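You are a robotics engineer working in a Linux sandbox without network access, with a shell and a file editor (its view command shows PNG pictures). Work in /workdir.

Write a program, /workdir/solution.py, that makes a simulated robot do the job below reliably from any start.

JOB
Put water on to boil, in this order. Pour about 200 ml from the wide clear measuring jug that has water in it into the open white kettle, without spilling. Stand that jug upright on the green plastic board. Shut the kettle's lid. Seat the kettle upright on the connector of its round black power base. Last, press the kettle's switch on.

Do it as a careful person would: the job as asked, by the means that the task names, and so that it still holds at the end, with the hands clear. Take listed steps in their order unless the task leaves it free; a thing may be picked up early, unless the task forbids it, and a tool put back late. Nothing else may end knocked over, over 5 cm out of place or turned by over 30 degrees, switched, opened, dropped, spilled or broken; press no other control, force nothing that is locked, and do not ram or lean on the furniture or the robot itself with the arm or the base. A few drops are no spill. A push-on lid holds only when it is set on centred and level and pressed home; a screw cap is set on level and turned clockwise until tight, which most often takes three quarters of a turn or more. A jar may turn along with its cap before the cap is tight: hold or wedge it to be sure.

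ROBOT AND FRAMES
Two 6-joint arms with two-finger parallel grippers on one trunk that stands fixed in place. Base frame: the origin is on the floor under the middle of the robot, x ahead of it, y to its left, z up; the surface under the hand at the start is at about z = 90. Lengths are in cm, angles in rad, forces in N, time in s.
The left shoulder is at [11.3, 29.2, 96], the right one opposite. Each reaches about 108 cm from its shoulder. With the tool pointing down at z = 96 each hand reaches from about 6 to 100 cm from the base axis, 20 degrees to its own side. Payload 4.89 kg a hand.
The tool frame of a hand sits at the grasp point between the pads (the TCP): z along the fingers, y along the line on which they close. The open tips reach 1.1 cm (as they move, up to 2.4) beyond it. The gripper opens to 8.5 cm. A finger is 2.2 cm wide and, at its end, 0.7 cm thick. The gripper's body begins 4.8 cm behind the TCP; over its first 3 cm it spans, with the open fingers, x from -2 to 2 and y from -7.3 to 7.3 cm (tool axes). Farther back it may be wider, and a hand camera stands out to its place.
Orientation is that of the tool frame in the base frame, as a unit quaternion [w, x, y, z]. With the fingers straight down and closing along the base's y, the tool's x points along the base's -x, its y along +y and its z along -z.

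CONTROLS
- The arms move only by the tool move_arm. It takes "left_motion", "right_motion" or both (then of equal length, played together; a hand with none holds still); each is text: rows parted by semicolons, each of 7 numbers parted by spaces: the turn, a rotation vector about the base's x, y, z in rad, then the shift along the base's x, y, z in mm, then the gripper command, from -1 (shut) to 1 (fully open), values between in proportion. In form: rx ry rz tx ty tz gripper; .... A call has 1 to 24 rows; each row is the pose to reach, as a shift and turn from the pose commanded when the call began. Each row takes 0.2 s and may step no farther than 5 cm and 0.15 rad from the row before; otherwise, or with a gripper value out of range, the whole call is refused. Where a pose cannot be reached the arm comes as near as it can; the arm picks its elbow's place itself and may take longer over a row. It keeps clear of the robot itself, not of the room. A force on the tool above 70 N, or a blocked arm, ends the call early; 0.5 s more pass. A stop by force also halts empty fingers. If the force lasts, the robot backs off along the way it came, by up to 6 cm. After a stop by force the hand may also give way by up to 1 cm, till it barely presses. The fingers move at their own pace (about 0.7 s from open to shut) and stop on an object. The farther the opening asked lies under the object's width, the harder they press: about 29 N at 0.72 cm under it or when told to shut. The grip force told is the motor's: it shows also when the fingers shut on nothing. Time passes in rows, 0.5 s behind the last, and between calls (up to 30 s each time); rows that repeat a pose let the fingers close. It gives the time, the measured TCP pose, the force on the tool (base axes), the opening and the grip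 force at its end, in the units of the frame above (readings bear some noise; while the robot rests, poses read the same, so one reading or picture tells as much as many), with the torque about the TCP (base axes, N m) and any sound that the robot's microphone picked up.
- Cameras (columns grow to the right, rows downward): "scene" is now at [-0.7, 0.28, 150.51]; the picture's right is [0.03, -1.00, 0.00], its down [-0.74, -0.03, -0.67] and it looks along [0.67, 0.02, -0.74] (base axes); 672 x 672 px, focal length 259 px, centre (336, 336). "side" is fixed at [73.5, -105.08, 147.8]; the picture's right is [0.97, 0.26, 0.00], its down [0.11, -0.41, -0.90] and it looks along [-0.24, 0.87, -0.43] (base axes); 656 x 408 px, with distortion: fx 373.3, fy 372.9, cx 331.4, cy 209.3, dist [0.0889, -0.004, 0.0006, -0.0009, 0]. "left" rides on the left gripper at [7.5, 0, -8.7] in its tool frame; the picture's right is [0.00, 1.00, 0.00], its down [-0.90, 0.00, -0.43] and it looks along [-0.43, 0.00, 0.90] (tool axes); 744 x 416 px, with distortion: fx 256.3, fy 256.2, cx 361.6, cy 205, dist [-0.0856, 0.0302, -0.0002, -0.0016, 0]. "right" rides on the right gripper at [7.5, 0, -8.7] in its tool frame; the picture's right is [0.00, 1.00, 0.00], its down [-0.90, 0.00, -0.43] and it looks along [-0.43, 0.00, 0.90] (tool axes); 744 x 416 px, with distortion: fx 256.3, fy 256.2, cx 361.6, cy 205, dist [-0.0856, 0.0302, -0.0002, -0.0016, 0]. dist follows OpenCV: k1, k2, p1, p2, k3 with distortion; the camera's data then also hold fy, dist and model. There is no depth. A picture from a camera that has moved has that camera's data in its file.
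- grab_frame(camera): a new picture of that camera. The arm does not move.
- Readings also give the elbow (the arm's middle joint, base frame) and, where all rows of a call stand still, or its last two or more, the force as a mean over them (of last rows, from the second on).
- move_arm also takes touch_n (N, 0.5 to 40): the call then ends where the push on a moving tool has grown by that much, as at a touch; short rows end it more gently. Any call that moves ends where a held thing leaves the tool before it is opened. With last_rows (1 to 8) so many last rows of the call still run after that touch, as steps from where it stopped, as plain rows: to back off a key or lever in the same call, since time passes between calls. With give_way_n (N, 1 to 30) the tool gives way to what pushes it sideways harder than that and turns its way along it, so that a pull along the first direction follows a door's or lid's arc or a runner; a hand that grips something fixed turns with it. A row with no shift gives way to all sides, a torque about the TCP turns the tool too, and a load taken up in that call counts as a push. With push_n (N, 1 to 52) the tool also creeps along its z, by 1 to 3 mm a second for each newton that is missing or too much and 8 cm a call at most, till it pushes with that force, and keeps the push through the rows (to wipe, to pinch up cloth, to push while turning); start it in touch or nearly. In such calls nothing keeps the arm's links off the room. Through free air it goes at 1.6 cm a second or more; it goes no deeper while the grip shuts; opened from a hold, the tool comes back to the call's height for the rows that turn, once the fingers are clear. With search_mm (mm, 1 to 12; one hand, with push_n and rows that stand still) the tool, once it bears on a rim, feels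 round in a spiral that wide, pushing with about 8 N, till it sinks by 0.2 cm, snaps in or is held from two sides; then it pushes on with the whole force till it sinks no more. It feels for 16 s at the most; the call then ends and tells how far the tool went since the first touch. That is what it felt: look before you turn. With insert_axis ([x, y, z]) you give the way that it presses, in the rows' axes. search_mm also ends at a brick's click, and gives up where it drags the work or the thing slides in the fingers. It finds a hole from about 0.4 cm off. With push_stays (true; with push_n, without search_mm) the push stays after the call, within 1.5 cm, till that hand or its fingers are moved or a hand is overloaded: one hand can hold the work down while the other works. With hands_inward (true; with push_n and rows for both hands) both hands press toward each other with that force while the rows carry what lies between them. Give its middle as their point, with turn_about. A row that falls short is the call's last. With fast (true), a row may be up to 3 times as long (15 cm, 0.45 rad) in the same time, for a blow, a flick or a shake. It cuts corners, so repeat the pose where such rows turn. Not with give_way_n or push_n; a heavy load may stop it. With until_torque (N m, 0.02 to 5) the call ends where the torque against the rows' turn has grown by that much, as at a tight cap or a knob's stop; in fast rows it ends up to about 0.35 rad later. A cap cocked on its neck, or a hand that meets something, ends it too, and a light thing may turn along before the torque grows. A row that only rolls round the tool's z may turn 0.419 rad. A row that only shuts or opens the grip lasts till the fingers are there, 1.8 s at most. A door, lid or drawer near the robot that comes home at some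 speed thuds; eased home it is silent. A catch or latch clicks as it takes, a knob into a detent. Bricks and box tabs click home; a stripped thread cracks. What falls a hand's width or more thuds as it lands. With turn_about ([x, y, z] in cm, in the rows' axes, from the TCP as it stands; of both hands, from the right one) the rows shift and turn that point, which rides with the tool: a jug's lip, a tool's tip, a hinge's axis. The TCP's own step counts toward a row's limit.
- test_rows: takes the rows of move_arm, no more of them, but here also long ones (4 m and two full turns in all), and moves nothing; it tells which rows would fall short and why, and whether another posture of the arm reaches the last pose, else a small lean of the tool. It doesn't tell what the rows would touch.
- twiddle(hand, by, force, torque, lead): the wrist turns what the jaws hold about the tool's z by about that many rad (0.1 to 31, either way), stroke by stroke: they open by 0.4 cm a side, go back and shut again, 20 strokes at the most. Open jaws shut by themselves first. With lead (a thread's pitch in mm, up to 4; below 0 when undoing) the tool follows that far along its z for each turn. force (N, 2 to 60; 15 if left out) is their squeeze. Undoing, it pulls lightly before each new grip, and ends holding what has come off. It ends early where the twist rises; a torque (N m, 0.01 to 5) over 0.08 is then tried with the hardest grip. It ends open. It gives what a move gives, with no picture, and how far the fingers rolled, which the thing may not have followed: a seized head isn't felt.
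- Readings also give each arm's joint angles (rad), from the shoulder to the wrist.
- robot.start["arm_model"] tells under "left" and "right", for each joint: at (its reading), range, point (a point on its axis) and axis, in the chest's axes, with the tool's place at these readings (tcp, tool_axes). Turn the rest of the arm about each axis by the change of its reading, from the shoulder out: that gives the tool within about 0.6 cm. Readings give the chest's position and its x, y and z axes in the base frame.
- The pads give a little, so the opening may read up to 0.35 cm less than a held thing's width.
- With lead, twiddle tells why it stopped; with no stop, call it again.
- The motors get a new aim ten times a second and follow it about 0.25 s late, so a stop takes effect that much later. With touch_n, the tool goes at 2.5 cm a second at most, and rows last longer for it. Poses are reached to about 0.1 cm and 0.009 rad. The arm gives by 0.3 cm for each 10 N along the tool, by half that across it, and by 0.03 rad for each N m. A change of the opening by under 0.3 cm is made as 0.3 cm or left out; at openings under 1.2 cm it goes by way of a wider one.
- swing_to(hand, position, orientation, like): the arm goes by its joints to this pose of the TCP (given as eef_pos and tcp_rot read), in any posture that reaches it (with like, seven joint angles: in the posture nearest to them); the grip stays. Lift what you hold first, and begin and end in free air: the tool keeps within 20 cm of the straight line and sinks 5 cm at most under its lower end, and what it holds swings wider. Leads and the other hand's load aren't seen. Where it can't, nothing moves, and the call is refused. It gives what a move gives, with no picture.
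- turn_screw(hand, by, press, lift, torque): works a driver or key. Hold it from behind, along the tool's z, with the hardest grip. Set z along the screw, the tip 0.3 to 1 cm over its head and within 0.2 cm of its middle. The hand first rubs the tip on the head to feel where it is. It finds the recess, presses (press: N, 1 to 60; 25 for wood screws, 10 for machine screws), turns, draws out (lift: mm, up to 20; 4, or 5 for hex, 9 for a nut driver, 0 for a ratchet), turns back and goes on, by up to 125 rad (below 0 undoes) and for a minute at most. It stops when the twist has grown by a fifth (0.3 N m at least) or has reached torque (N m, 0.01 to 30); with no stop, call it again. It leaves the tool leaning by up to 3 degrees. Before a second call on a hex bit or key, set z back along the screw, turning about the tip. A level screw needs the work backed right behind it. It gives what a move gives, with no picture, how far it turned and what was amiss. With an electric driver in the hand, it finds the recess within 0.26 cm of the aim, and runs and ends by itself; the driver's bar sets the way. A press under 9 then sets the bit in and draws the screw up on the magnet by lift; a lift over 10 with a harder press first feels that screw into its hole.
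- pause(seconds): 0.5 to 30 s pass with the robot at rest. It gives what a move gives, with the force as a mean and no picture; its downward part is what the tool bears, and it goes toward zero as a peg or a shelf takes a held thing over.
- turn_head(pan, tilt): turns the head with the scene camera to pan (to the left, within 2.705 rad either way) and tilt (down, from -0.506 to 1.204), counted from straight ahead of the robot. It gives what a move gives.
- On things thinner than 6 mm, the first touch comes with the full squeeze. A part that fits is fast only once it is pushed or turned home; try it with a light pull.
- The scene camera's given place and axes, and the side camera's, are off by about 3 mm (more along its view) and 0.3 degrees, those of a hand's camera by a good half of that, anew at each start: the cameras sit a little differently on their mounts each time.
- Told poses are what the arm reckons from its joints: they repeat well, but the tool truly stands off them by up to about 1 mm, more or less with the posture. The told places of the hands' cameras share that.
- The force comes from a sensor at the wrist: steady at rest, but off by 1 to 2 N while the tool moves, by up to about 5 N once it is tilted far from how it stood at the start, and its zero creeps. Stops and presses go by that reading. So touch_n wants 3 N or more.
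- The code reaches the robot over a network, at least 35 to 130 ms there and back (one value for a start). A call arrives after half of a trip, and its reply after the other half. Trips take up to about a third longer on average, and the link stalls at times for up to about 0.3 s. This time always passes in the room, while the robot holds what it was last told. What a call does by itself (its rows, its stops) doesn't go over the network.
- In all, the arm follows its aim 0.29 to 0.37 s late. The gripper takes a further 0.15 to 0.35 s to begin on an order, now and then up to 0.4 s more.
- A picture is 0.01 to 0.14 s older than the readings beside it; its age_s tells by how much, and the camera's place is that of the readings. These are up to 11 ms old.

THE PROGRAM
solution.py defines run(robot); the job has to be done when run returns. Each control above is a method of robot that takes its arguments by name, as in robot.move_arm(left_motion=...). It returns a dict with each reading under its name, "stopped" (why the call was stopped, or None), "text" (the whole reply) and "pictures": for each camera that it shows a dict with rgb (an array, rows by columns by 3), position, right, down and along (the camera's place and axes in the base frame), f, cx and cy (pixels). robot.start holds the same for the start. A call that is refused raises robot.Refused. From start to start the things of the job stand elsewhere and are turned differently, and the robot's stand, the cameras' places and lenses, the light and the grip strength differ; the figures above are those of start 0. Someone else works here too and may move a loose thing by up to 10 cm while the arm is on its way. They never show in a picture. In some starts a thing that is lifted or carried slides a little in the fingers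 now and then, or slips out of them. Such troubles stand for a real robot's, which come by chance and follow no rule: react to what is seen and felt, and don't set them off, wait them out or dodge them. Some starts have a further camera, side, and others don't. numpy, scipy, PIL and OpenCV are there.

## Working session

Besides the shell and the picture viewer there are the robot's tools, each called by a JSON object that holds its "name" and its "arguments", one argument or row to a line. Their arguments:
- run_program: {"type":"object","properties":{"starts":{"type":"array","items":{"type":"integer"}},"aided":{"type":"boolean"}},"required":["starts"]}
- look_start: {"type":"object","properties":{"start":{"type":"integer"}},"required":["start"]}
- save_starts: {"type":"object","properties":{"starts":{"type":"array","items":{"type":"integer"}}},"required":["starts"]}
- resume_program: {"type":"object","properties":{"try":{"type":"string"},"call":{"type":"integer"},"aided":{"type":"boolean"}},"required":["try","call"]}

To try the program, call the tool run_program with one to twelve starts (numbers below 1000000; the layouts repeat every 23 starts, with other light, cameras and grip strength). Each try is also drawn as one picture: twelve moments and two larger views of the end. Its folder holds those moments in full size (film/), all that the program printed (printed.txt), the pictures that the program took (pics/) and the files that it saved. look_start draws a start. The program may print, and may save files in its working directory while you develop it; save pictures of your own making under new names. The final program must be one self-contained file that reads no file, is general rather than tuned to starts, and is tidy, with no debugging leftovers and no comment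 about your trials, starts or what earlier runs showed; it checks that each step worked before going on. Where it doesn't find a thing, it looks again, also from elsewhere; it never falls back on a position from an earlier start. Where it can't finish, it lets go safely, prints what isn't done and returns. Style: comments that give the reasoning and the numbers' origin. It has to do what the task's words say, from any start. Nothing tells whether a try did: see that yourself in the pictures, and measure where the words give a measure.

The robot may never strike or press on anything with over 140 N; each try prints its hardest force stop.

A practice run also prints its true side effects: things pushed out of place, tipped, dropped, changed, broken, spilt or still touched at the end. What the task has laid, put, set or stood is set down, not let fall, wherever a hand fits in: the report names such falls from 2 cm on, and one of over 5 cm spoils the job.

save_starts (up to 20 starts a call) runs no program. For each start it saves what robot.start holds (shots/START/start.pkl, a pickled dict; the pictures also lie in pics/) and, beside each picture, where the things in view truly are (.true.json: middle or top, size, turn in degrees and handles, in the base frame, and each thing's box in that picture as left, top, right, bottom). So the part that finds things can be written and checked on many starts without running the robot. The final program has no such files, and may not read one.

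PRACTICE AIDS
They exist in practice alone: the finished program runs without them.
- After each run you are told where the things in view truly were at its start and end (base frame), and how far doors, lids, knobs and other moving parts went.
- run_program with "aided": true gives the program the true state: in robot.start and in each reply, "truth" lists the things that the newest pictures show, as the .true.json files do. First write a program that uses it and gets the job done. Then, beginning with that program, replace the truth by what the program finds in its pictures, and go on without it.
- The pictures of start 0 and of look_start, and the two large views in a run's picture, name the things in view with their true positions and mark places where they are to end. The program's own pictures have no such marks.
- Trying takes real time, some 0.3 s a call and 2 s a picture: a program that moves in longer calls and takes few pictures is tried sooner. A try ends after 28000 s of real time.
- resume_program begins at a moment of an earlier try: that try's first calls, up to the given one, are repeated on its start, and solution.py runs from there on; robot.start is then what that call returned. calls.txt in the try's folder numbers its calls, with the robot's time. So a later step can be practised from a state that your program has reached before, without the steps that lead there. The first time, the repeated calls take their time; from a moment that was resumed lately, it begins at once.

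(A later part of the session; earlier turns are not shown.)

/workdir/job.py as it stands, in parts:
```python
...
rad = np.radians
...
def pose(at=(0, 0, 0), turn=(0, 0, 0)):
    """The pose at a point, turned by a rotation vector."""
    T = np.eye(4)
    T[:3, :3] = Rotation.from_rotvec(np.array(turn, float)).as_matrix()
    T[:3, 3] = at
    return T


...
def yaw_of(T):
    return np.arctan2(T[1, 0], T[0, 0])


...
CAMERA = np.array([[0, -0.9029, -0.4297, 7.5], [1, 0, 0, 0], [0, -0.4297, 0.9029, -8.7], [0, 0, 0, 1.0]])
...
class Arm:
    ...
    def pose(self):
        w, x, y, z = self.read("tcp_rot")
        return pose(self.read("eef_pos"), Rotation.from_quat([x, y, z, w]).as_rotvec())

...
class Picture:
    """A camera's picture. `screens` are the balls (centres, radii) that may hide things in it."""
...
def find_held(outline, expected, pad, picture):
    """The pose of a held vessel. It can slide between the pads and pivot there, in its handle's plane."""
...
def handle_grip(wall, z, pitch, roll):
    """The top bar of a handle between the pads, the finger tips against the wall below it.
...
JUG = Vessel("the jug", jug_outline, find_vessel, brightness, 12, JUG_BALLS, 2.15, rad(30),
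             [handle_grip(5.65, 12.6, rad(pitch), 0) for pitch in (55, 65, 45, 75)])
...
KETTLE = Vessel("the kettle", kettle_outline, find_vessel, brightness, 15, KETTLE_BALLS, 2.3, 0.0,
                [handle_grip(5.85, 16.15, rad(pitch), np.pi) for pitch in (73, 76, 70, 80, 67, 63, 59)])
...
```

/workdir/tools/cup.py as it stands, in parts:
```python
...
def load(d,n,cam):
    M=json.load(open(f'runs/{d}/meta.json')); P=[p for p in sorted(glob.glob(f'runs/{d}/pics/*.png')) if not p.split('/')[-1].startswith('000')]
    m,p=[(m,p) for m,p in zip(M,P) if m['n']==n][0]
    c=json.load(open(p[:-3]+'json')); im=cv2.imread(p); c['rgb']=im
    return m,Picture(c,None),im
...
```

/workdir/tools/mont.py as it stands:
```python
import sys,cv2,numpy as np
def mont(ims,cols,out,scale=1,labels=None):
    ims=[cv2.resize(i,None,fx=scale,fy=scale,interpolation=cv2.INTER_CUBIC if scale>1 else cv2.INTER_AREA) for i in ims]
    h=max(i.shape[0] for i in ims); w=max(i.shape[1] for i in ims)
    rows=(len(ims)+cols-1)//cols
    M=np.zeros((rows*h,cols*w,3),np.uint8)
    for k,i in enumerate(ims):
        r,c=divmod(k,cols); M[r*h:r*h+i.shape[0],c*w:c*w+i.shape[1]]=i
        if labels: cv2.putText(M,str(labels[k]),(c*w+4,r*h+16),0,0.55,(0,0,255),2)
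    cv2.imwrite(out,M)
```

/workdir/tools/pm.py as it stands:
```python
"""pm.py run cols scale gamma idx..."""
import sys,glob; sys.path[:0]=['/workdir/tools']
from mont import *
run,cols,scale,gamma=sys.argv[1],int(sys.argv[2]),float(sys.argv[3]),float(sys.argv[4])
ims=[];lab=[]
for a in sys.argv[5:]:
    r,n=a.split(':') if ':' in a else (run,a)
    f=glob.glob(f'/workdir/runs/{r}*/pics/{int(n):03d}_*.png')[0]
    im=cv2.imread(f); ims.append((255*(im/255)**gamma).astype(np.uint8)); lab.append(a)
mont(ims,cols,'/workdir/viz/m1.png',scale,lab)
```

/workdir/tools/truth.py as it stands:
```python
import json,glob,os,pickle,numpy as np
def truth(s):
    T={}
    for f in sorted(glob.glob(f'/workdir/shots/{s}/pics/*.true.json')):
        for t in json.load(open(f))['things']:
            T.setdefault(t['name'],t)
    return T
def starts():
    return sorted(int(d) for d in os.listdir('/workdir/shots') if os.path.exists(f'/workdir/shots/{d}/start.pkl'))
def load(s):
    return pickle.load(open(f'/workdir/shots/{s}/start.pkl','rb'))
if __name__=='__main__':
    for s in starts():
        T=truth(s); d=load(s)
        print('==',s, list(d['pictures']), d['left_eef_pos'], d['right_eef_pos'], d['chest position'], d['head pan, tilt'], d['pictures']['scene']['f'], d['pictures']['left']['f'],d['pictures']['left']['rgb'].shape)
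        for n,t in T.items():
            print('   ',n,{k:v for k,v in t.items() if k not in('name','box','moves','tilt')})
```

```bash
cd /workdir; cat > tools/slid.py <<'EOF'
"""slid.py run vessel pitch n n n ...: grip in each picture, tracked from the nominal one"""
import sys,json,glob; sys.path[:0]=['/workdir','/workdir/tools']
from devlib import *
from PIL import Image
run=glob.glob(f'/workdir/runs/{sys.argv[1]}')[0]; V={'j':JUG,'k':KETTLE}[sys.argv[2]]
grip=handle_grip(5.65,12.6,rad(float(sys.argv[3])),0) if V is JUG else handle_grip(5.85,16.15,rad(float(sys.argv[3])),np.pi)
for n in sys.argv[4:]:
    f=glob.glob(f'{run}/pics/{int(n):03d}_*.png')[0]; d=json.load(open(f[:-3]+'json')); d['rgb']=np.array(Image.open(f).convert('RGB'))
    p=Picture(d,(np.zeros((0,3)),np.zeros(0)))
    C=pose(d['position']); C[:3,:3]=np.c_[d['right'],d['down'],d['along']]
    tool=C@np.linalg.inv(CAMERA); tool[:3,:3]=Rotation.from_matrix(tool[:3,:3]).as_matrix()
    at,r=find_held(V.outline,tool@np.linalg.inv(grip),grip[:3,3],p)
    grip=np.linalg.inv(at)@tool
    print(n,f'r {r:.2f} jug',at[:3,3].round(1),f'yaw {np.degrees(yaw_of(at)):.0f} tilt {np.degrees(np.arcsin(at[2,0])):.1f} | grip',grip[:3,3].round(2),f'pitch {np.degrees(np.arctan2(-grip[2,2],-grip[0,2])):.1f} tool pitch {np.degrees(np.arcsin(-tool[2,2])):.0f}')
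EOF
export OMP_NUM_THREADS=1; python tools/slid.py 021_start4 j 45 16 20 23 25; echo; python tools/slid.py 021_start21 j 55 15 18 22 26 30 33 35 38 41 43 46 48 51 55; grep -h "hold" runs/02[0]_*/printed.txt | cut -c1-200 | head -150
```

```text
16 r 0.48 jug [ 51.3 -11.9  90.4] yaw 174 tilt -0.3 | grip [ 7.83  0.11 12.34] pitch 45.3 tool pitch 45
20 r 0.40 jug [ 49.8 -11.7  91. ] yaw 174 tilt 7.2 | grip [ 8.26  0.05 13.91] pitch 37.8 tool pitch 45
23 r 0.41 jug [ 47.7 -12.   91.6] yaw 179 tilt 14.6 | grip [ 8.35  0.07 13.36] pitch 23.4 tool pitch 38
25 r 0.36 jug [ 46.8 -11.9  91.8] yaw -179 tilt 17.8 | grip [ 8.31  0.06 12.73] pitch 5.1 tool pitch 23

15 r 0.51 jug [40.3 -2.8 90.1] yaw 43 tilt -0.2 | grip [ 7.76 -0.02 12.62] pitch 55.5 tool pitch 55
18 r 0.47 jug [40.2 -2.9 93. ] yaw 43 tilt -0.1 | grip [ 7.93  0.03 12.69] pitch 55.6 tool pitch 56
22 r 0.57 jug [41.7 -1.4 92.8] yaw 43 tilt 32.7 | grip [ 8.16  0.13 15.61] pitch 52.7 tool pitch 85
26 r 0.57 jug [41.7 -1.5 93.1] yaw 43 tilt 36.5 | grip [ 8.15  0.13 15.63] pitch 52.8 tool pitch 89
30 r 0.57 jug [41.7 -1.4 93.1] yaw 43 tilt 33.5 | grip [ 8.15  0.13 15.64] pitch 52.8 tool pitch 86
33 r 0.56 jug [46.2 -1.4 95.1] yaw 30 tilt 25.4 | grip [ 8.17  0.12 15.6 ] pitch 52.1 tool pitch 77
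35 r 0.48 jug [50.4  1.  91.7] yaw 31 tilt 19.6 | grip [ 8.9   0.1  15.28] pitch 32.2 tool pitch 52
38 r 0.47 jug [48.4  2.5 91.1] yaw 30 tilt 12.4 | grip [ 9.23  0.1  14.95] pitch 20.2 tool pitch 33
41 r 0.47 jug [48.   2.6 92.7] yaw 13 tilt 29.3 | grip [ 9.22  0.12 15.02] pitch 20.6 tool pitch 50
43 r 0.47 jug [47.7  2.6 93.5] yaw -32 tilt 29.9 | grip [ 9.23  0.08 14.96] pitch 20.2 tool pitch 50
46 r 0.51 jug [47.1  2.4 94.1] yaw -78 tilt 30.1 | grip [ 9.27  0.07 14.94] pitch 20.2 tool pitch 50
48 r 0.52 jug [46.6  2.5 94.7] yaw -123 tilt 30.2 | grip [ 9.28  0.08 14.87] pitch 19.9 tool pitch 50
51 r 0.49 jug [45.9  2.6 95.4] yaw -169 tilt 30.3 | grip [ 9.29  0.08 14.84] pitch 19.7 tool pitch 50
55 r 0.36 jug [40.7  2.4 91.9] yaw -180 tilt 19.8 | grip [ 9.64  0.1  14.08] pitch -0.9 tool pitch 19
[14] t=55.5   hold [39.2  3.5 93. ] y-85 t0.3 err [0.04 0.04 0.03] [-0.2  0.8  0.2] grip [ 7.9 12.6] 54.8 2.12
[16] t=61.6   hold [40.8  4.8 96.6] y-85 t30.2 err [ 0.12  0.06 -0.06] [-0.1  0.8 -0.4] grip [ 7.89 12.67] 54.4 2.12
[18] t=65.3   hold [ 52.9  16.2 106.8] y-86 t30.3 err [ 0.11  0.04 -0.08] [0.2 0.7 0.5] grip [ 7.9  12.73] 54.2 2.12
[20] t=69.2   hold [ 65.6  29.5 106.9] y-87 t30.3 err [ 0.2   0.03 -0.14] [-0.2  0.2  0.2] grip [ 7.89 12.73] 54.0 2.12
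[22] t=72.9   hold [ 64.1  47.7 105.8] y-89 t30.0 err [ 0.21  0.08 -0.2 ] [ 0.   0.1 -0.6] grip [ 7.91 12.73] 54.0 2.12
[24] t=76.5   hold [71.9 63.  98.7] y-90 t34.6 err [ 0.18  0.06 -0.21] [-0.4  0.  -0.8] grip [ 8.07 12.94] 49.2 2.16
[26] t=81.1   hold [72.7 65.2 97.1] y-90 t20.1 err [ 0.13  0.07 -0.16] [-0.2  0.2 -0.4] grip [ 8.08 12.96] 49.2 2.16
[28] t=83.7   hold [73.7 68.1 94.7] y-90 t0.5 err [ 0.12  0.01 -0.08] [-0.2  0.5  0.1] grip [ 8.1  12.93] 48.9 2.16
[50] t=130.9   hold [73.8 68.1 94.6] y-90 t0.4 err [0.07 0.01 0.01] [-0.2  0.7 -0.3] grip [ 7.79 12.74] 55.2 2.12
[53] t=138.4   hold [73.9 68.2 97. ] y-91 t29.7 err [ 0.12  0.05 -0.08] [0.4 0.4 0.1] grip [ 7.78 12.8 ] 55.0 2.16
[56] t=143.7   hold [73.9 68.1 97.5] y-91 t37.1 err [ 0.16 -0.01 -0.15] [-0.4  0.6 -0.6] grip [ 7.78 12.86] 54.8 2.16
[59] t=151.7   hold [ 71.8  54.8 100.1] y-72 t30.2 err [ 0.19 -0.03 -0.25] [-0.8  0.  -1.3] grip [ 7.78 12.86] 54.8 2.16
[65] t=163.7   hold [ 66.   37.3 107. ] y-51 t30.3 err [ 0.15 -0.04 -0.15] [0.3 0.1 0.1] grip [ 7.8  12.87] 54.6 2.16
[68] t=169.8   hold [ 65.1  20.9 106.4] y-38 t29.7 err [ 0.14 -0.06 -0.16] [-0.3  0.2 -0.8] grip [ 7.83 12.88] 54.6 2.16
[78] t=197.9   hold [ 62.5  23.1 111.7] y-36 t56.8 err [ 0.09 -0.12 -0.24] [-1.   0.2 -0.1] grip [ 8.25 13.3 ] 52.9 2.16
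[80] t=207.7   hold [ 62.3  23.3 113.4] y-38 t63.7 err [ 0.15  0.12 -0.2 ] [1.4 0.5 0.4] grip [ 8.24 13.29] 52.9 2.16
[82] t=213.7   hold [ 62.1  23.4 114.7] y-38 t70.7 err [ 0.14  0.09 -0.2 ] [1.  0.1 0.4] grip [ 8.22 13.3 ] 53.0 2.16
[84] t=218.8   hold [ 61.9  23.4 115.7] y-37 t76.4 err [ 0.02 -0.46 -0.12] [-3.8  0.6 -0.7] grip [ 8.24 13.3 ] 53.0 2.16
[86] t=225.0   hold [ 61.9  23.4 115.7] y-37 t76.4 err [ 0.01 -0.48 -0.12] [-3.8  0.6 -0.8] grip [ 8.25 13.31] 53.0 2.16
[90] t=234.2   hold [ 65.1  21.  106.4] y-38 t29.9 err [ 0.18 -0.03 -0.23] [-0.3  0.  -0.7] grip [ 8.25 13.3 ] 53.1 2.16
[93] t=239.6   hold [ 65.1  21.1 106.9] y-37 t36.7 err [ 0.03 -0.01 -0.12] [-0.1  0.9  0. ] grip [ 8.25 13.3 ] 53.1 2.16
[95] t=252.9   hold [ 54.5  17.  107. ] y-35 t30.4 err [ 0.11 -0.01 -0.14] [-0.4  0.5 -0.4] grip [ 8.25 13.27] 52.9 2.16
[97] t=256.4   hold [46.2 14.5 97.8] y-31 t30.0 err [ 0.06 -0.05 -0.15] [-0.1  0.6 -0.1] grip [ 8.26 13.25] 53.0 2.16
[99] t=259.8   hold [45.9 14.1 93. ] y-30 t0.5 err [ 0.15  0.07 -0.19] [ 0.4 -0.  -0.3] grip [ 8.29 13.23] 52.9 2.16
[116] t=297.6   hold [45.8 14.2 92.9] y-30 t0.4 err [ 0.11  0.08 -0.05] [ 0.2  0.4 -0.4] grip [ 7.91 12.74] 55.4 2.16
[118] t=303.7   hold [48.9 15.2 99.1] y-34 t30.0 err [ 0.08 -0.05 -0.14] [-0.2 -0.  -0.2] grip [ 7.92 12.78] 55.5 2.16
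[120] t=307.6   hold [ 63.6  25.  107. ] y-51 t30.1 err [ 0.13 -0.07 -0.15] [-0.2  0.2 -0. ] grip [ 7.89 12.84] 55.4 2.16
[122] t=311.4   hold [ 63.3  43.6 106.9] y-67 t29.8 err [ 0.09  0.   -0.19] [-0.1  0.5 -0.2] grip [ 7.88 12.88] 55.5 2.16
[124] t=315.4   hold [70.8 60.8 99.9] y-85 t33.5 err [ 0.13  0.09 -0.15] [-0.1  0.4 -0.7] grip [ 8.02 13.08] 51.7 2.16
[128] t=325.4   hold [72.5 64.8 97.3] y-88 t16.5 err [ 0.22  0.19 -0.2 ] [ 0.5 -0.1 -0.9] grip [ 8.   13.05] 51.6 2.16
[130] t=327.9   hold [73.7 67.2 94.1] y-90 t4.9 err [ 0.16  0.04 -0.18] [-0.2 -0.2 -0.8] grip [ 8.07 13.11] 46.8 2.16
[132] t=332.2   hold [73.8 68.3 94.9] y-104 t0.3 err [ 0.16  0.13 -0.1 ] [-0.3  0.1 -0.8] grip [ 8.07 13.11] 46.8 2.16
[13] t=47.9   hold [41.2 -6.9 92.5] y-39 t4.4 err [ 0.26 -0.01 -0.09] [ 0.4 -0.6 -0.4] grip [ 7.28 12.65] 70.9 2.13
[15] t=54.2   hold [46.3 -7.2 99.7] y-29 t29.7 err [ 0.27 -0.14 -0.11] [-0.5 -0.7 -0.5] grip [ 7.28 12.63] 70.5 2.13
[17] t=58.0   hold [ 62.4   0.3 106.9] y-0 t30.3 err [ 0.15 -0.1  -0.09] [-0.3 -0.2 -1.1] grip [ 7.28 12.63] 70.7 2.13
[19] t=61.6   hold [ 65.7  18.5 106.9] y26 t28.0 err [-0.21 -0.13 -0.06] [-0.4  1.4 -0.7] grip [ 7.29 12.84] 72.4 2.13
[21] t=65.4   hold [ 61.6  38.4 104.9] y55 t30.6 err [-0.26 -0.22  0.  ] [-0.8  1.4 -0.4] grip [ 7.29 12.78] 71.9 2.13
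[23] t=69.0   hold [66.8 56.5 99.4] y80 t30.4 err [-0.03 -0.12 -0.01] [-0.   0.1 -0.5] grip [ 7.34 12.68] 71.4 2.13
[25] t=72.8   hold [68.9 63.3 94.7] y90 t1.1 err [ 0.02 -0.19  0.06] [-0.2 -0.   0. ] grip [ 7.38 12.61] 70.8 2.13
[47] t=119.3   hold [68.9 63.1 94.7] y91 t0.4 err [-0.1  -0.05  0.08] [-0.1  0.7 -0.2] grip [ 7.95 12.6 ] 54.5 2.17
[50] t=127.8   hold [68.9 63.1 97.3] y91 t30.3 err [-0.1  -0.15  0.07] [0.3 0.2 0.3] grip [ 7.93 12.56] 54.2 2.17
[53] t=132.9   hold [68.9 63.1 97.7] y91 t36.9 err [ 0.07 -0.08  0.03] [ 1.  -0.3  0.8] grip [ 7.91 12.56] 54.2 2.17
[56] t=140.2   hold [ 64.2  52.4 101.1] y75 t29.9 err [ 0.11 -0.11  0.01] [ 0.4 -0.6  0.7] grip [ 7.9  12.54] 54.1 2.17
[59] t=145.9   hold [ 58.   37.4 105.8] y52 t29.6 err [ 0.1  -0.14  0.06] [ 0.2 -0.2  0.1] grip [ 7.89 12.59] 54.2 2.17
[62] t=151.4   hold [ 61.3  24.5 106.5] y30 t30.1 err [-0.03 -0.14  0.07] [ 0.1  0.4 -0.3] grip [ 7.86 12.62] 54.3 2.17
[66] t=157.3   hold [ 58.   22.6 111.8] y30 t53.7 err [ 0.05 -0.16 -0.02] [-0.2  0.1 -0.3] grip [ 7.84 12.66] 54.5 2.17
[68] t=165.3   hold [ 58.2  22.7 113. ] y30 t60.7 err [ 0.03 -0.23 -0.07] [-1.3 -0.2 -0.8] grip [ 7.83 12.7 ] 54.5 2.17
[70] t=171.1   hold [ 58.2  22.8 114.1] y29 t67.7 err [-0.01 -0.01 -0.05] [1.3 0.4 0.2] grip [ 7.82 12.72] 54.6 2.17
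[72] t=177.0   hold [ 58.   22.5 115.3] y32 t74.5 err [ 0.05 -0.2  -0.04] [-0.5  0.3  0.4] grip [ 7.82 12.73] 54.7 2.17
[74] t=183.2   hold [ 58.   22.5 115.4] y33 t74.5 err [ 0.06 -0.2  -0.03] [-0.5  0.3  0.6] grip [ 7.82 12.73] 54.7 2.17
[78] t=192.0   hold [ 61.3  24.4 106.6] y30 t29.9 err [ 0.05 -0.1  -0.05] [ 0.4 -0.2  0.6] grip [ 7.83 12.71] 54.6 2.17
[81] t=197.4   hold [ 61.3  24.4 107.1] y30 t36.9 err [ 0.11 -0.14 -0.07] [-0.1 -0.3  0.1] grip [ 7.83 12.71] 54.6 2.17
[83] t=204.2   hold [ 58.4  32.4 107. ] y42 t30.2 err [ 0.08 -0.13 -0.09] [ 0.3 -0.   0.3] grip [ 7.84 12.68] 54.6 2.17
[85] t=207.5   hold [ 60.8  46.2 103.1] y65 t30.1 err [ 0.05 -0.09  0.02] [-0.  -0.1 -0.4] grip [ 7.86 12.67] 54.6 2.17
[87] t=211.0   hold [67.8 61.  98. ] y86 t30.1 err [-0.05 -0.13  0.08] [ 0.2  0.4 -0. ] grip [ 7.89 12.64] 54.5 2.17
[89] t=214.3   hold [68.8 63.2 94.8] y90 t0.3 err [ 0.04 -0.22  0.01] [-0.2 -0.3  0. ] grip [ 7.9  12.63] 54.4 2.17
[111] t=260.6   hold [69.  63.1 94.8] y91 t0.2 err [-0.09 -0.09  0.03] [-0.2 -0.   0.2] grip [ 7.93 12.58] 55.2 2.17
[113] t=266.2   hold [69.1 63.1 97.3] y91 t30.2 err [-0.03 -0.11  0.02] [ 0.2 -0.1  0.4] grip [ 7.92 12.56] 55.0 2.17
[116] t=272.1   hold [ 62.7  48.5 102.2] y68 t30.1 err [-0.02 -0.09  0.05] [ 0.3 -0.   0.6] grip [ 7.91 12.55] 54.8 2.17
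[119] t=277.8   hold [ 57.4  35.7 106.4] y49 t30.3 err [ 0.08 -0.08  0.03] [ 0.2 -0.2 -0.1] grip [ 7.89 12.57] 54.8 2.17
[122] t=283.6   hold [ 61.9  24.8 105.9] y30 t29.5 err [ 0.02 -0.15  0.02] [-0.1  0.1 -0.2] grip [ 7.88 12.59] 54.8 2.17
[126] t=290.1   hold [ 58.2  22.8 112.8] y29 t60.0 err [ 0.07  0.11 -0.04] [ 1.9 -0.   0.6] grip [ 7.84 12.63] 54.9 2.17
[128] t=298.3   hold [ 58.2  22.7 114. ] y31 t66.8 err [ 0.04 -0.25 -0.06] [-1.5  0.  -0.5] grip [ 7.83 12.67] 54.9 2.17
[130] t=304.4   hold [ 58.1  22.6 115.3] y30 t74.1 err [ 0.05  0.05 -0.07] [ 1.5 -0.   0.5] grip [ 7.83 12.66] 54.9 2.17
[132] t=310.3   hold [ 57.6  22.3 116.5] y30 t81.0 err [-0.03  0.35 -0.06] [3.3 0.4 0.5] grip [ 7.84 12.68] 54.9 2.17
[134] t=313.8   hold [ 57.4  22.3 117.3] y34 t84.2 err [0.01 3.46 0.8 ] [30.1 -0.3  3.5] grip [ 7.82 12.67] 54.9 2.17
[136] t=320.0   hold [ 57.4  22.3 117.3] y36 t84.2 err [0.05 3.45 0.78] [30.1 -0.4  3.7] grip [ 7.82 12.68] 54.9 2.17
[140] t=333.0   hold [ 56.1  34.  107. ] y46 t30.0 err [ 0.02 -0.11 -0.04] [0.4 0.2 1. ] grip [ 7.84 12.62] 54.9 2.17
[142] t=336.5   hold [ 61.9  48.5 102.4] y67 t30.0 err [-0.07 -0.1   0.03] [ 0.3  0.5 -0.2] grip [ 7.87 12.59] 54.8 2.17
[144] t=340.0   hold [67.8 61.1 98. ] y87 t30.2 err [-0.04 -0.12  0.08] [-0.3  0.3 -0.7] grip [ 7.89 12.56] 54.7 2.17
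[146] t=343.2   hold [68.8 63.  94.8] y91 t0.3 err [-0.   -0.15 -0.  ] [0.2 0.2 0.6] grip [ 7.93 12.6 ] 54.9 2.17
[14] t=56.5   hold [49.3 -5.6 93.2] y0 t0.6 err [ 0.11 -0.18  0.27] [0.4 0.  0.4] grip [ 7.48 12.26] 64.5 2.12
[16] t=67.4   hold [46.5 -5.6 92.9] y0 t0.2 err [ 0.15 -0.34  0.28] [-0.1  0.1  0.3] grip [ 7.48 12.3 ] 64.6 2.12
[33] t=101.4   hold [48.  -5.8 90.9] y3 t7.0 err [ 0.2  -0.27  0.22] [ 0.2 -0.2  2. ] grip [ 7.56 14.01] 67.7 2.2
[35] t=120.0   hold [46.3 -5.6 92.9] y30 t0.6 err [ 0.09 -0.21  0.32] [0.6 0.2 2.4] grip [ 7.54 14.02] 67.8 2.16
[52] t=155.5   hold [46.6 -6.  93.1] y28 t1.2 err [ 0.15 -0.33  0.29] [0.7 0.  0.6] grip [ 7.84 12.3 ] 54.1 2.16
[54] t=166.4   hold [46.4 -5.9 93. ] y29 t0.2 err [ 0.06 -0.34  0.35] [0.1 0.2 0.3] grip [ 7.82 12.32] 54.0 2.16
[71] t=201.3   hold [46.5 -6.2 93.1] y31 t0.9 err [ 0.2  -0.34  0.32] [0.2 0.1 0.9] grip [ 8.   12.41] 44.4 2.16
[14] t=52.1   hold [43.5 12.9 90.3] y-18 t5.5 err [-0.18  0.18 -0.08] [-0.3  0.7 -0.7] grip [ 8.23 14.57] 50.0 2.21
[16] t=71.2   hold [47.9 11.4 91.8] y-30 t12.2 err [-0.11  0.22 -0.14] [ 0.4 -0.2 -0.1] grip [ 8.49 14.28] 37.2 2.21
[18] t=89.3   hold [46.7 14.8 92.4] y-45 t6.3 err [-0.11  0.3  -0.19] [ 0.8 -0.2 -0.6] grip [ 8.5  14.27] 37.1 2.21
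[20] t=91.6   hold [45.4 18.4 93. ] y-60 t0.1 err [-0.1   0.11 -0.09] [-0.  -0.1  0.5] grip [ 8.5  14.23] 37.0 2.21
[37] t=125.1   hold [45.7 17.7 90.9] y-60 t4.0 err [-0.11  0.14 -0.11] [-0.1 -0.1 -0. ] grip [ 8.15 14.1 ] 50.9 2.21
[39] t=141.2   hold [45.4 17.6 93. ] y-60 t0.3 err [-0.16  0.2  -0.06] [ 0.2  0.2 -0.1] grip [ 8.18 14.14] 50.9 2.21
[56] t=174.5   hold [45.4 17.6 93. ] y-60 t0.2 err [-0.06  0.13 -0.08] [-0.  -0.2 -0. ] grip [ 7.75 12.62] 65.1 2.11
[58] t=180.6   hold [48.4 19.5 98.7] y-62 t29.9 err [-0.14  0.09  0.04] [0.1 0.5 0.7] grip [ 7.72 12.63] 65.1 2.11
[60] t=184.3   hold [ 63.1  30.6 107. ] y-72 t29.7 err [-0.19  0.1   0.02] [ 0.1  0.6 -0.4] grip [ 7.71 12.67] 65.3 2.11
[62] t=187.8   hold [ 65.2  48.7 107. ] y-78 t30.2 err [-0.11  0.03 -0.09] [-0.2  0.1 -0.7] grip [ 7.69 12.68] 65.3 2.11
[64] t=191.7   hold [ 70.4  67.1 100.1] y-87 t29.8 err [-0.08 -0.15 -0.08] [-0.3 -0.3  0.3] grip [ 7.69 12.71] 65.4 2.11
[66] t=195.4   hold [73.4 73.1 94.6] y-90 t0.5 err [-0.08  0.02 -0.14] [ 0.1 -0.2  0.2] grip [ 7.68 12.68] 65.1 2.11
[89] t=244.6   hold [73.4 73.1 94.7] y-90 t0.4 err [-0.   -0.15 -0.04] [-0.2 -0.3  0.5] grip [ 8.06 12.62] 54.6 2.18
[92] t=251.8   hold [73.4 73.1 97.2] y-91 t29.7 err [-0.12 -0.1  -0.08] [ 0.2 -0.2 -0. ] grip [ 8.05 12.65] 54.7 2.18
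[95] t=256.9   hold [73.5 73.2 97.7] y-91 t36.8 err [-0.1  -0.01 -0.03] [ 1.  -0.2  0.5] grip [ 8.03 12.67] 54.6 2.18
[99] t=265.8   hold [ 68.5  62.2 101.8] y-28 t30.2 err [-0.1   0.13 -0.08] [ 0.4 -0.  -0.2] grip [ 8.05 12.68] 54.6 2.18
[102] t=271.1   hold [ 67.7  56.8 104.3] y4 t29.9 err [-0.04  0.21 -0.09] [-0.2  0.1 -1. ] grip [ 8.05 12.68] 54.6 2.18
[106] t=276.8   hold [ 66.8  52.8 106.3] y31 t29.7 err [ 0.03  0.23 -0.15] [ 0.  -0.2 -0.7] grip [ 8.04 12.66] 54.4 2.18
[110] t=283.3   hold [ 64.2  49.9 112.2] y31 t55.2 err [ 0.06  0.15 -0.15] [-0.7 -0.3 -0.3] grip [ 8.03 12.69] 54.4 2.18
[112] t=291.8   hold [ 64.1  50.4 113.2] y31 t62.0 err [ 0.05  0.13 -0.16] [-1.5 -0.1 -0.9] grip [ 8.   12.71] 54.5 2.18
[114] t=297.7   hold [ 64.1  50.3 114.4] y31 t69.2 err [ 0.06  0.01 -0.15] [-2.5 -0.1 -0.9] grip [ 8.   12.71] 54.5 2.18
[116] t=303.6   hold [ 63.8  50.2 115.6] y32 t75.5 err [ 0.06  0.07 -0.16] [-1.1 -0.2 -0.2] grip [ 7.98 12.71] 54.5 2.18
[118] t=305.7   hold [ 63.8  50.2 115.6] y30 t76.1 err [ 0.01 -0.24 -0.17] [-4.  -0.2 -1.1] grip [ 7.97 12.73] 54.5 2.18
[120] t=312.2   hold [ 63.8  50.2 115.6] y30 t76.1 err [ 0.02 -0.21 -0.18] [-4.  -0.2 -1.1] grip [ 7.96 12.74] 54.5 2.18
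[124] t=321.2   hold [ 67.1  52.3 106.6] y31 t30.1 err [ 0.09  0.33 -0.13] [-0.3 -0.1 -1. ] grip [ 8.01 12.71] 54.5 2.18
[127] t=326.4   hold [ 67.2  52.3 107. ] y31 t36.7 err [-0.04  0.24 -0.08] [-0.5  0.4 -0.5] grip [ 8.02 12.69] 54.4 2.18
[129] t=332.4   hold [ 61.1  54.5 107. ] y3 t30.1 err [ 0.03  0.25 -0.11] [-0.6 -0.1 -0.9] grip [ 8.05 12.67] 54.4 2.18
[131] t=336.3   hold [ 66.4  63.3 102.6] y-40 t30.2 err [-0.02  0.16 -0.14] [-0.3 -0.7 -0.2] grip [ 8.05 12.67] 54.4 2.18
[134] t=344.9   hold [72.4 71.9 97.8] y-84 t30.0 err [-0.21 -0.02 -0.01] [-0.1  0.4  0.3] grip [ 8.03 12.65] 54.4 2.18
[136] t=348.1   hold [73.4 73.2 94.8] y-90 t0.0 err [-0.13 -0.02 -0.07] [-0. -0.  0.] grip [ 8.04 12.67] 54.2 2.18
[158] t=395.0   hold [73.3 73.1 94.6] y-90 t0.2 err [-0.08 -0.1  -0.11] [ 0.  -0.2 -0.2] grip [ 8.05 12.73] 54.9 2.18
[160] t=399.2   hold [72.7 71.2 97.6] y-85 t33.2 err [-0.03 -0.13 -0.05] [-0.3 -0.2 -0.4] grip [ 8.08 12.84] 51.6 2.18
[164] t=409.1   hold [ 67.3  63.9 100.6] y-31 t29.5 err [-0.11  0.08 -0.06] [-0.4  0.1 -0.7] grip [ 8.12 12.86] 51.8 2.18
[167] t=416.0   hold [ 66.3  59.7 103.4] y9 t30.3 err [-0.12  0.22 -0.08] [-0.4  0.3 -1. ] grip [ 8.12 12.87] 51.8 2.18
[170] t=422.1   hold [ 65.2  56.1 105.9] y42 t29.9 err [ 0.12  0.19 -0.2 ] [-0.2 -0.6 -0.5] grip [ 8.1  12.87] 51.7 2.18
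[174] t=429.2   hold [ 62.1  53.  112.9] y43 t59.9 err [ 0.02 -0.06 -0.14] [-2.5 -0.1 -1. ] grip [ 8.03 12.9 ] 51.8 2.18
[176] t=437.9   hold [ 62.1  53.2 114.1] y43 t67.2 err [ 0.15 -0.15 -0.17] [-3.9 -0.4 -1.3] grip [ 8.   12.89] 51.8 2.18
[178] t=444.0   hold [ 61.9  53.  115.3] y42 t74.1 err [ 0.05  0.23 -0.17] [-0.1 -0.1 -0.1] grip [ 8.   12.91] 51.8 2.18
[180] t=450.0   hold [ 61.6  52.5 116.5] y43 t80.7 err [ 0.1  -0.11 -0.16] [-2.9 -0.  -0.3] grip [ 8.   12.94] 51.9 2.18
[182] t=453.8   hold [ 61.4  52.5 117.4] y40 t84.2 err [ 0.12 -0.11 -0.26] [-2.9 -0.6 -0.5] grip [ 8.   12.92] 51.9 2.18
[184] t=460.1   hold [ 61.4  52.5 117.4] y41 t84.2 err [-0.17 -5.13  1.95] [-47.6  -0.3  -5. ] grip [ 8.   12.92] 51.9 2.18
[188] t=472.6   hold [ 60.8  56.3 106.6] y9 t29.9 err [ 0.02  0.29 -0.15] [-0.  -0.4 -0.7] grip [ 8.07 12.92] 51.9 2.18
[190] t=476.7   hold [ 67.   63.2 102.1] y-34 t33.6 err [-0.17  0.03  0.  ] [-1.   0.2 -0.2] grip [ 8.28 13.06] 48.1 2.18
[193] t=485.3   hold [ 63.7  60.4 106.9] y-73 t30.0 err [-0.23  0.06 -0.03] [0.4 0.3 0.5] grip [ 8.28 13.07] 48.0 2.18
[196] t=492.3   hold [72.  71.3 97.3] y-88 t15.1 err [-0.18 -0.02 -0.04] [0.3 0.4 0.7] grip [ 8.28 13.09] 48.0 2.18
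[198] t=495.0   hold [73.4 73.2 94.7] y-90 t0.1 err [-0.13 -0.   -0.15] [ 0.1 -0.1  0.1] grip [ 8.29 13.11] 48.1 2.18
```

```bash
cd /workdir; export OMP_NUM_THREADS=1; cat tools/mockjob.py; ls runs/021_start22/pics | grep png | tr '\n' ' '; python tools/slid.py 021_start22 j 55 15 18 22 26 30 33;  ls runs/021_start25/pics | grep png | tr '\n' ' '; sed -n 20,30p runs/021_start22/calls.txt; sed -n 146,156p runs/021_start25/calls.txt; ls runs/021_start22/film
```

```text
"""Runs the whole logic on a kinematic stand-in with perfect sight."""
import sys,traceback,time; sys.path[:0]=['/workdir/tools','/workdir']
import job as J
from devlib import *
import truth as TR
def layout(s):
    T=TR.truth(s); b=T['plastic board']
    return true_pose(T,'measuring jug'),true_pose(T,'kettle'),np.r_[T['kettle base']['centre'][:2],90],upright((*b['centre'][:2],91.1),rad(b['yaw'])),true_corner(s)
def rnd(d):
    sh=np.r_[d.choice([-5,0,0,5],2),0]
    while 1:
        j=np.array([d.uniform(39,53),d.uniform(-14,18),90]); k=np.array([d.uniform(42,54),d.uniform(14,54),90])
        if np.linalg.norm(j-k)>22: break
    return upright(j+sh,d.uniform(-np.pi,np.pi)),upright(k+sh,d.uniform(-np.pi,np.pi)),sh+[d.uniform(92,99),d.uniform(4,21),90],upright(sh+(d.uniform(44,49),d.uniform(-41,-34),91.1),rad(d.uniform(-100,-80))),sh+(110,84.2,90)
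def callers(): return [f.name for f in traceback.extract_stack()]
class Mock:
    class Refused(Exception): pass
    def __init__(s,start):
        s.start=TR.load(start); s.r={k:v for k,v in s.start.items() if k!='pictures'}; s.n=0; s.pics=0
        s.P={h:forward(h,np.delete(s.r[h+'_joint angles'],2)[None])[0][0] for h in('left','right')}; s.minx=99
    def reply(s,dt):
        s.n+=1; s.r=dict(s.r); s.r.update(time=round(s.r['time']+dt,1),pictures={},stopped=None,text=''); return s.r
    def move_arm(s,left_motion=None,right_motion=None,**kw):
        h='left' if left_motion else 'right'; C=callers()
        rows=np.array([[float(x) for x in r.split()] for r in (left_motion or right_motion).split(';')]); assert len(rows)<=24
        P0=s.P[h]; path=[P0]
        for r in rows:
            T=pose(P0[:3,3]+r[3:6]/10,r[:3]); T[:3,:3]=T[:3,:3]@P0[:3,:3]; path.append(T)
        path=np.array(path); d,a=gap(path[:-1],path[1:]); assert d.max()<=5 and a.max()<=.15,(d.max(),a.max())
        stop=kw.get('touch_n') and 'lower' in C[-7:]
        if stop: path[-1]=shifted(path[-1],(path[0][2,3]-1.2-path[-1][2,3])*UP)
        q=inverse(h,path[-1])
        if q is None: print('MOCK: unreachable',path[-1][:3,3],C[-7:-3]); q=np.delete(s.r[h+'_joint angles'],2)[None]
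        r=s.reply(.2*len(rows)+.5); s.P[h]=path[-1]; x,y,z,w=Rotation.from_matrix(path[-1][:3,:3]).as_quat()
        width=(rows[-1,6]+1)*4.25
        if width<1 and ('take' in C or s.job.held): width=2.2
        r.update({h+'_eef_pos':list(path[-1][:3,3]),h+'_tcp_rot':[w,x,y,z],h+'_joint angles':list(np.insert(q[0],2,0)),h+'_gripper_width':width})
        if stop: r['stopped']='touch'
        return r
    def grab_frame(s,camera):
        r=s.reply(2); s.pics+=1; r['pictures']={camera:s.start['pictures'][camera]}; return r
    def pause(s,seconds):
        r=s.reply(seconds)
        if callers()[-4] in('shut_lid','press_switch'): r['text']='heard: click'
        return r
J.refine=lambda o,g,*a,**k:(g,.5)
J.evidence=lambda *a,**k:0
J.find_held=lambda o,e,*a:(e,.5)
class MJob(Job):
    def spot(s,thing,pictures,anywhere=False): return s.at.get(thing,s.true[thing])
    def take(s,v,arm,g): s.log.append(f'take {v.name[4:]} {arm.hand} {np.degrees(np.arcsin(-g[2,2])):.0f}{"^v"[int(g[2,0]<0)]}'); super().take(v,arm,g)
    def carry(s,route,onto=None): s.log.append(f'to {route[-1,0,3]:.0f},{route[-1,1,3]:.0f} y{np.degrees(yaw_of(route[-1]))%360:.0f} n{len(route)} z{route[:,2,3].max():.0f} x{route[:,0,3].min():.0f}'); super().carry(route,onto)
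    def plan_poke(s,*a):
        r=super().plan_poke(*a)
        if r and 'begin_poke' in callers(): s.log.append(f'poke {r[1].hand} {r[0]:.0f}')
        return r
    def look_from(s,arm,*a):
        r=super().look_from(arm,*a)
        if not r: s.log.append('noview '+arm.hand+' '+callers()[-3])
        return r
    def survey(s):
        for t in (KETTLE,JUG,BOARD): s.at[t]=s.true[t]
        s.park(s.right)
def test(start,l):
    m=Mock(start); j=m.job=MJob(m); j.log=[]
    j.true={JUG:l[0],KETTLE:l[1],BASE:pose(l[2]),BOARD:l[3]}; j.corner=l[4]
    J.shore_ratings=lambda jug,p:.3*np.exp(-((VOLUMES-(j.water or 260))/8)**2)
    J.Job=lambda r:j; J.print=lambda t:j.log.append(t) if not t.startswith(('Poured','The kettle is on')) else None
    J.TRIES=3; J.run(m); return '; '.join(j.log)[:600],m.n,m.pics,m.r['time']
if __name__=='__main__':
    a=sys.argv[1:]
    L=[(i,0,rnd(np.random.default_rng(i))) for i in range(int(a[1]),int(a[2]))] if a[:1]==['r'] else [(s,s,layout(s)) for s in (list(map(int,a)) or [s for s in TR.starts() if s<23 or s==28])]
    for n,s,l in L:
        t=time.time()
        try: o=test(s,l)
        except Exception: o=traceback.format_exc()
        print(n,np.round(l[0][:2,3]),round(np.degrees(yaw_of(l[0]))),np.round(l[1][:2,3]),round(np.degrees(yaw_of(l[1]))),o,round(time.time()-t),flush=True)
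000_left.png 000_right.png 000_scene.png 000_side.png 006_left.png 007_scene.png 011_left.png 015_left.png 018_left.png 022_left.png 026_left.png 030_left.png 037_left.png 038_scene.png 041_left.png 042_scene.png 045_left.png 046_scene.png 049_left.png 050_scene.png 053_right.png 054_scene.png 056_left.png 057_scene.png 15 r 0.46 jug [46.  -1.3 90.1] yaw 133 tilt -1.0 | grip [ 7.93  0.12 12.78] pitch 56.0 tool pitch 55
18 r 0.38 jug [45.6 -1.2 92.9] yaw 132 tilt 0.4 | grip [ 7.92  0.1  12.68] pitch 54.5 tool pitch 55
22 r 0.46 jug [45.5 -1.  95.4] yaw 132 tilt 31.0 | grip [ 7.91  0.12 12.67] pitch 53.7 tool pitch 85
26 r 0.48 jug [45.4 -1.  96. ] yaw 131 tilt 37.5 | grip [ 7.91  0.15 12.64] pitch 53.6 tool pitch 89
30 r 0.48 jug [45.4 -1.  96. ] yaw 131 tilt 34.2 | grip [ 7.91  0.15 12.64] pitch 53.6 tool pitch 88
000_left.png 000_right.png 000_scene.png 000_side.png 004_left.png 005_scene.png 011_left.png 015_left.png 018_left.png 022_left.png 026_left.png 030_left.png 033_left.png 034_scene.png 037_left.png 038_scene.png 041_left.png 042_scene.png 044_left.png 045_scene.png 048_left.png 049_scene.png 051_left.png 052_scene.png 057_right.png 058_scene.png 064_scene.png 065_left.png 067_left.png 070_left.png 072_left.png 075_left.png 079_left.png 083_left.png 086_left.png 089_left.png 091_left.png 097_left.png 099_left.png 100_scene.png 103_left.png 107_left.png 110_left.png 112_left.png 113_scene.png 115_left.png 117_left.png 118_scene.png 120_left.png 121_scene.png 123_left.png 124_scene.png 126_left.png 127_scene.png 129_left.png 130_scene.png 132_left.png 134_left.png 135_scene.png 140_left.png 144_left.png 145_scene.png 148_left.png 154_left.png 157_left.png 160_left.png 163_left.png 164_scene.png 167_left.png 170_left.png 174_left.png 179_left.png 180_scene.png 183_left.png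 186_left.png 189_left.png 192_left.png 194_left.png 196_left.png 198_left.png 200_left.png 206_left.png 209_left.png 20 62.8 s grab_frame
21 65.2 s move_arm
22 67.8 s pause
23 68.0 s grab_frame
24 72.6 s move_arm
25 74.1 s move_arm
26 76.6 s move_arm
27 78.8 s move_arm
28 78.9 s grab_frame
29 79.1 s grab_frame
30 85.1 s move_arm
146 388.5 s move_arm
147 393.3 s move_arm
148 393.5 s grab_frame
149 395.4 s move_arm
150 397.7 s move_arm
151 397.8 s grab_frame
152 400.6 s move_arm
153 402.2 s move_arm
154 404.8 s move_arm
155 413.0 s move_arm
156 413.1 s grab_frame
00_0s.png
01_27s.png
02_39s.png
03_55s.png
04_65s.png
05_79s.png
06_85s.png
07_91s.png
08_97s.png
09_104s.png
10_110s.png
11_119s.pngTraceback (most recent call last):
  File "/workdir/tools/slid.py", line 8, in <module>
    f=glob.glob(f'{run}/pics/{int(n):03d}_*.png')[0]; d=json.load(open(f[:-3]+'json')); d['rgb']=np.array(Image.open(f).convert('RGB'))
      ~~~~~~~~~~~~~~~~~~~~~~~~~~~~~~~~~~~~~~~~~~~^^^
IndexError: list index out of range
```

```bash
cd /workdir; export OMP_NUM_THREADS=1; (python tools/mockjob.py 0 1 2 3 4 6 9 10 11 13 > viz/mockA.txt 2>&1 &); python tools/mockjob.py 14 15 16 17 18 19 20 21 22 28 > viz/mockB.txt 2>&1; sleep 20; cat viz/mockA.txt viz/mockB.txt; python tools/pm.py 021_start25 3 0.8 0.8 160 163 167 170 174 179 183 186 189
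```

```text
0 [39.  4.] -85 [48. 34.] 110 ('take jug left 55^; to 48,13 y268 n10 z107 x39; to 44,-33 y150 n29 z107 x44; poke left 3; take kettle left 67v; to 99,18 y200 n32 z104 x48; poke left 10', 117, 47, 275.9) 13
1 [42.  2.] -33 [48. 22.] 94 ('take jug left 55^; to 49,0 y274 n13 z107 x42; to 44,-30 y150 n30 z107 x44; poke left 2; take kettle left 70v; to 97,12 y190 n30 z104 x48; poke left 5', 117, 47, 274.5) 12
2 [41.  9.] -150 [45. 41.] -97 ('take jug left 45^; to 43,62 y94 n46 z107 x21; to 44,-36 y105 n54 z107 x43; poke left 1; take kettle left 70v; to 94,4 y190 n38 z104 x45; poke left 4', 141, 62, 336.0) 30
3 [49. 16.] -66 [46. 51.] 67 ('take jug left 55^; to 50,30 y280 n11 z107 x49; to 50,-29 y165 n32 z107 x50; poke left 3; take kettle left 70v; to 99,11 y180 n39 z104 x46; poke left 3', 118, 48, 279.3) 9
4 [ 51. -12.] 174 [50. 20.] 100 ('take jug left 45^; to 45,-1 y258 n18 z107 x45; to 54,-33 y150 n27 z107 x45; poke left 3; take kettle left 67v; to 98,4 y180 n31 z104 x50; poke left 3', 120, 49, 284.6) 14
6 [42. 13.] -18 [49. 41.] 179 ('take jug left 55^; to 67,29 y326 n16 z107 x42; to 44,-30 y45 n34 z107 x44; poke left 2; take kettle left 73v; to 93,11 y180 n34 z104 x49; poke left 3', 117, 47, 278.7) 12
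9 [48.  1.] 164 [44. 34.] -84 ('take jug left 45^; to 38,54 y107 n56 z107 x38; to 48,-37 y105 n53 z107 x38; poke left 1; take kettle left 70v; to 98,8 y180 n35 z104 x44; poke left 9', 137, 61, 327.7) 28
10 [46. -3.] -17 [46. 25.] -134 ('take jug left 75^; to 47,-3 y0 n7 z93 x46; take jug left 65^; to 66,33 y24 n22 z107 x47; to 47,40 y360 n21 z107 x47; take jug left 55^; to 49,-28 y60 n50 z107 x47; poke left 1; take kettle left 70v; to 98,14 y190 n31 z104 x46; poke left 10', 168, 69, 390.2) 38
11 [40. -6.] -38 [43. 14.] 166 ('take jug right 55^; to 57,-2 y313 n12 z107 x40; to 42,-41 y315 n26 z107 x42; poke left 3; take kettle left 70v; to 92,4 y190 n30 z104 x43; poke left 6', 115, 45, 274.1) 14
13 [49. -5.] 1 [43. 20.] -99 ('take jug left 65^; to 59,33 y37 n25 z107 x49; to 46,40 y30 n19 z107 x46; take jug left 55^; to 49,-28 y165 n53 z107 x46; poke left 1; take kettle left 70v; to 98,18 y200 n32 z104 x43; poke left 11', 151, 62, 355.2) 25
14 [45.  1.] -87 [49. 23.] -5 ('take jug left 55^; to 33,9 y219 n13 z107 x33; to 50,-30 y150 n26 z107 x33; poke left 3; take kettle left 73^; to 51,23 y330 n8 z93 x49; take kettle left 63v; to 103,18 y190 n29 z102 x51; poke left 21', 133, 52, 313.0) 14
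15 [43. -8.] -79 [45. 35.] -84 ('take jug left 75^; to 46,-8 y240 n21 z95 x43; take jug left 45^; to 35,54 y118 n45 z107 x27; to 49,-37 y105 n54 z107 x35; poke left 1; take kettle left 73v; to 92,6 y180 n35 z104 x45; poke left 7', 161, 70, 379.8) 41
16 [ 46. -14.] 95 [47. 24.] -166 ('take jug right 55^; to 46,-14 y60 n20 z96 x46; take jug left 65^; to 65,13 y330 n19 z107 x46; to 46,6 y330 n23 z107 x46; take jug right 55^; to 46,-43 y330 n33 z97 x46; poke left 3; take kettle left 70v; to 95,1 y180 n33 z104 x47; poke left 7', 171, 67, 406.7) 20
17 [39. -7.] 173 [46. 24.] -122 ('take jug left 55^; to 41,44 y102 n54 z107 x39; to 44,-32 y105 n47 z107 x41; poke left 1; take kettle left 73v; to 90,7 y200 n30 z104 x46; poke left 7', 138, 61, 327.6) 20
18 [46. -8.] -166 [42. 22.] 0 ('take jug left 45^; to 27,8 y224 n14 z107 x27; to 49,-33 y150 n27 z107 x27; poke left 3; take kettle left 73^; to 46,22 y30 n9 z93 x42; take kettle left 70v; to 96,4 y180 n32 z104 x46; poke left 6', 139, 55, 319.9) 19
19 [41.  0.] 2 [43. 46.] 73 ('take jug left 55^; to 49,26 y286 n17 z107 x41; to 49,-28 y45 n30 z107 x49; poke left 2; take kettle left 70v; to 95,6 y180 n39 z104 x43; poke left 3', 119, 48, 285.2) 13
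20 [42. 15.] 121 [47. 39.] 111 ('take jug left 55^; to 47,18 y269 n40 z107 x42; to 49,-31 y120 n45 z107 x47; poke left 2; take kettle left 70v; to 98,26 y210 n31 z104 x47; poke left 21', 133, 57, 313.1) 14
21 [40. -3.] 43 [42. 43.] -18 ('take jug left 55^; to 26,57 y140 n30 z107 x25; to 44,-34 y90 n48 z107 x25; poke left 2; take kettle left 73v; to 96,21 y190 n34 z104 x42; poke left 12', 130, 55, 307.6) 16
22 [46. -1.] 133 [48. 39.] 128 ('take jug left 55^; to 54,18 y286 n40 z107 x46; to 49,-28 y45 n29 z107 x49; poke left 2; take kettle left 70v; to 97,11 y190 n35 z104 x48; poke left 4', 127, 53, 303.1) 14
28 [ 43. -15.] 171 [44. 25.] -36 ('take jug left 45^; to 30,41 y133 n60 z107 x26; to 46,-38 y105 n58 z107 x30; poke left 2; take kettle left 63v; to 99,16 y200 n32 z104 x44; poke left 21', 143, 63, 339.3) 24
```

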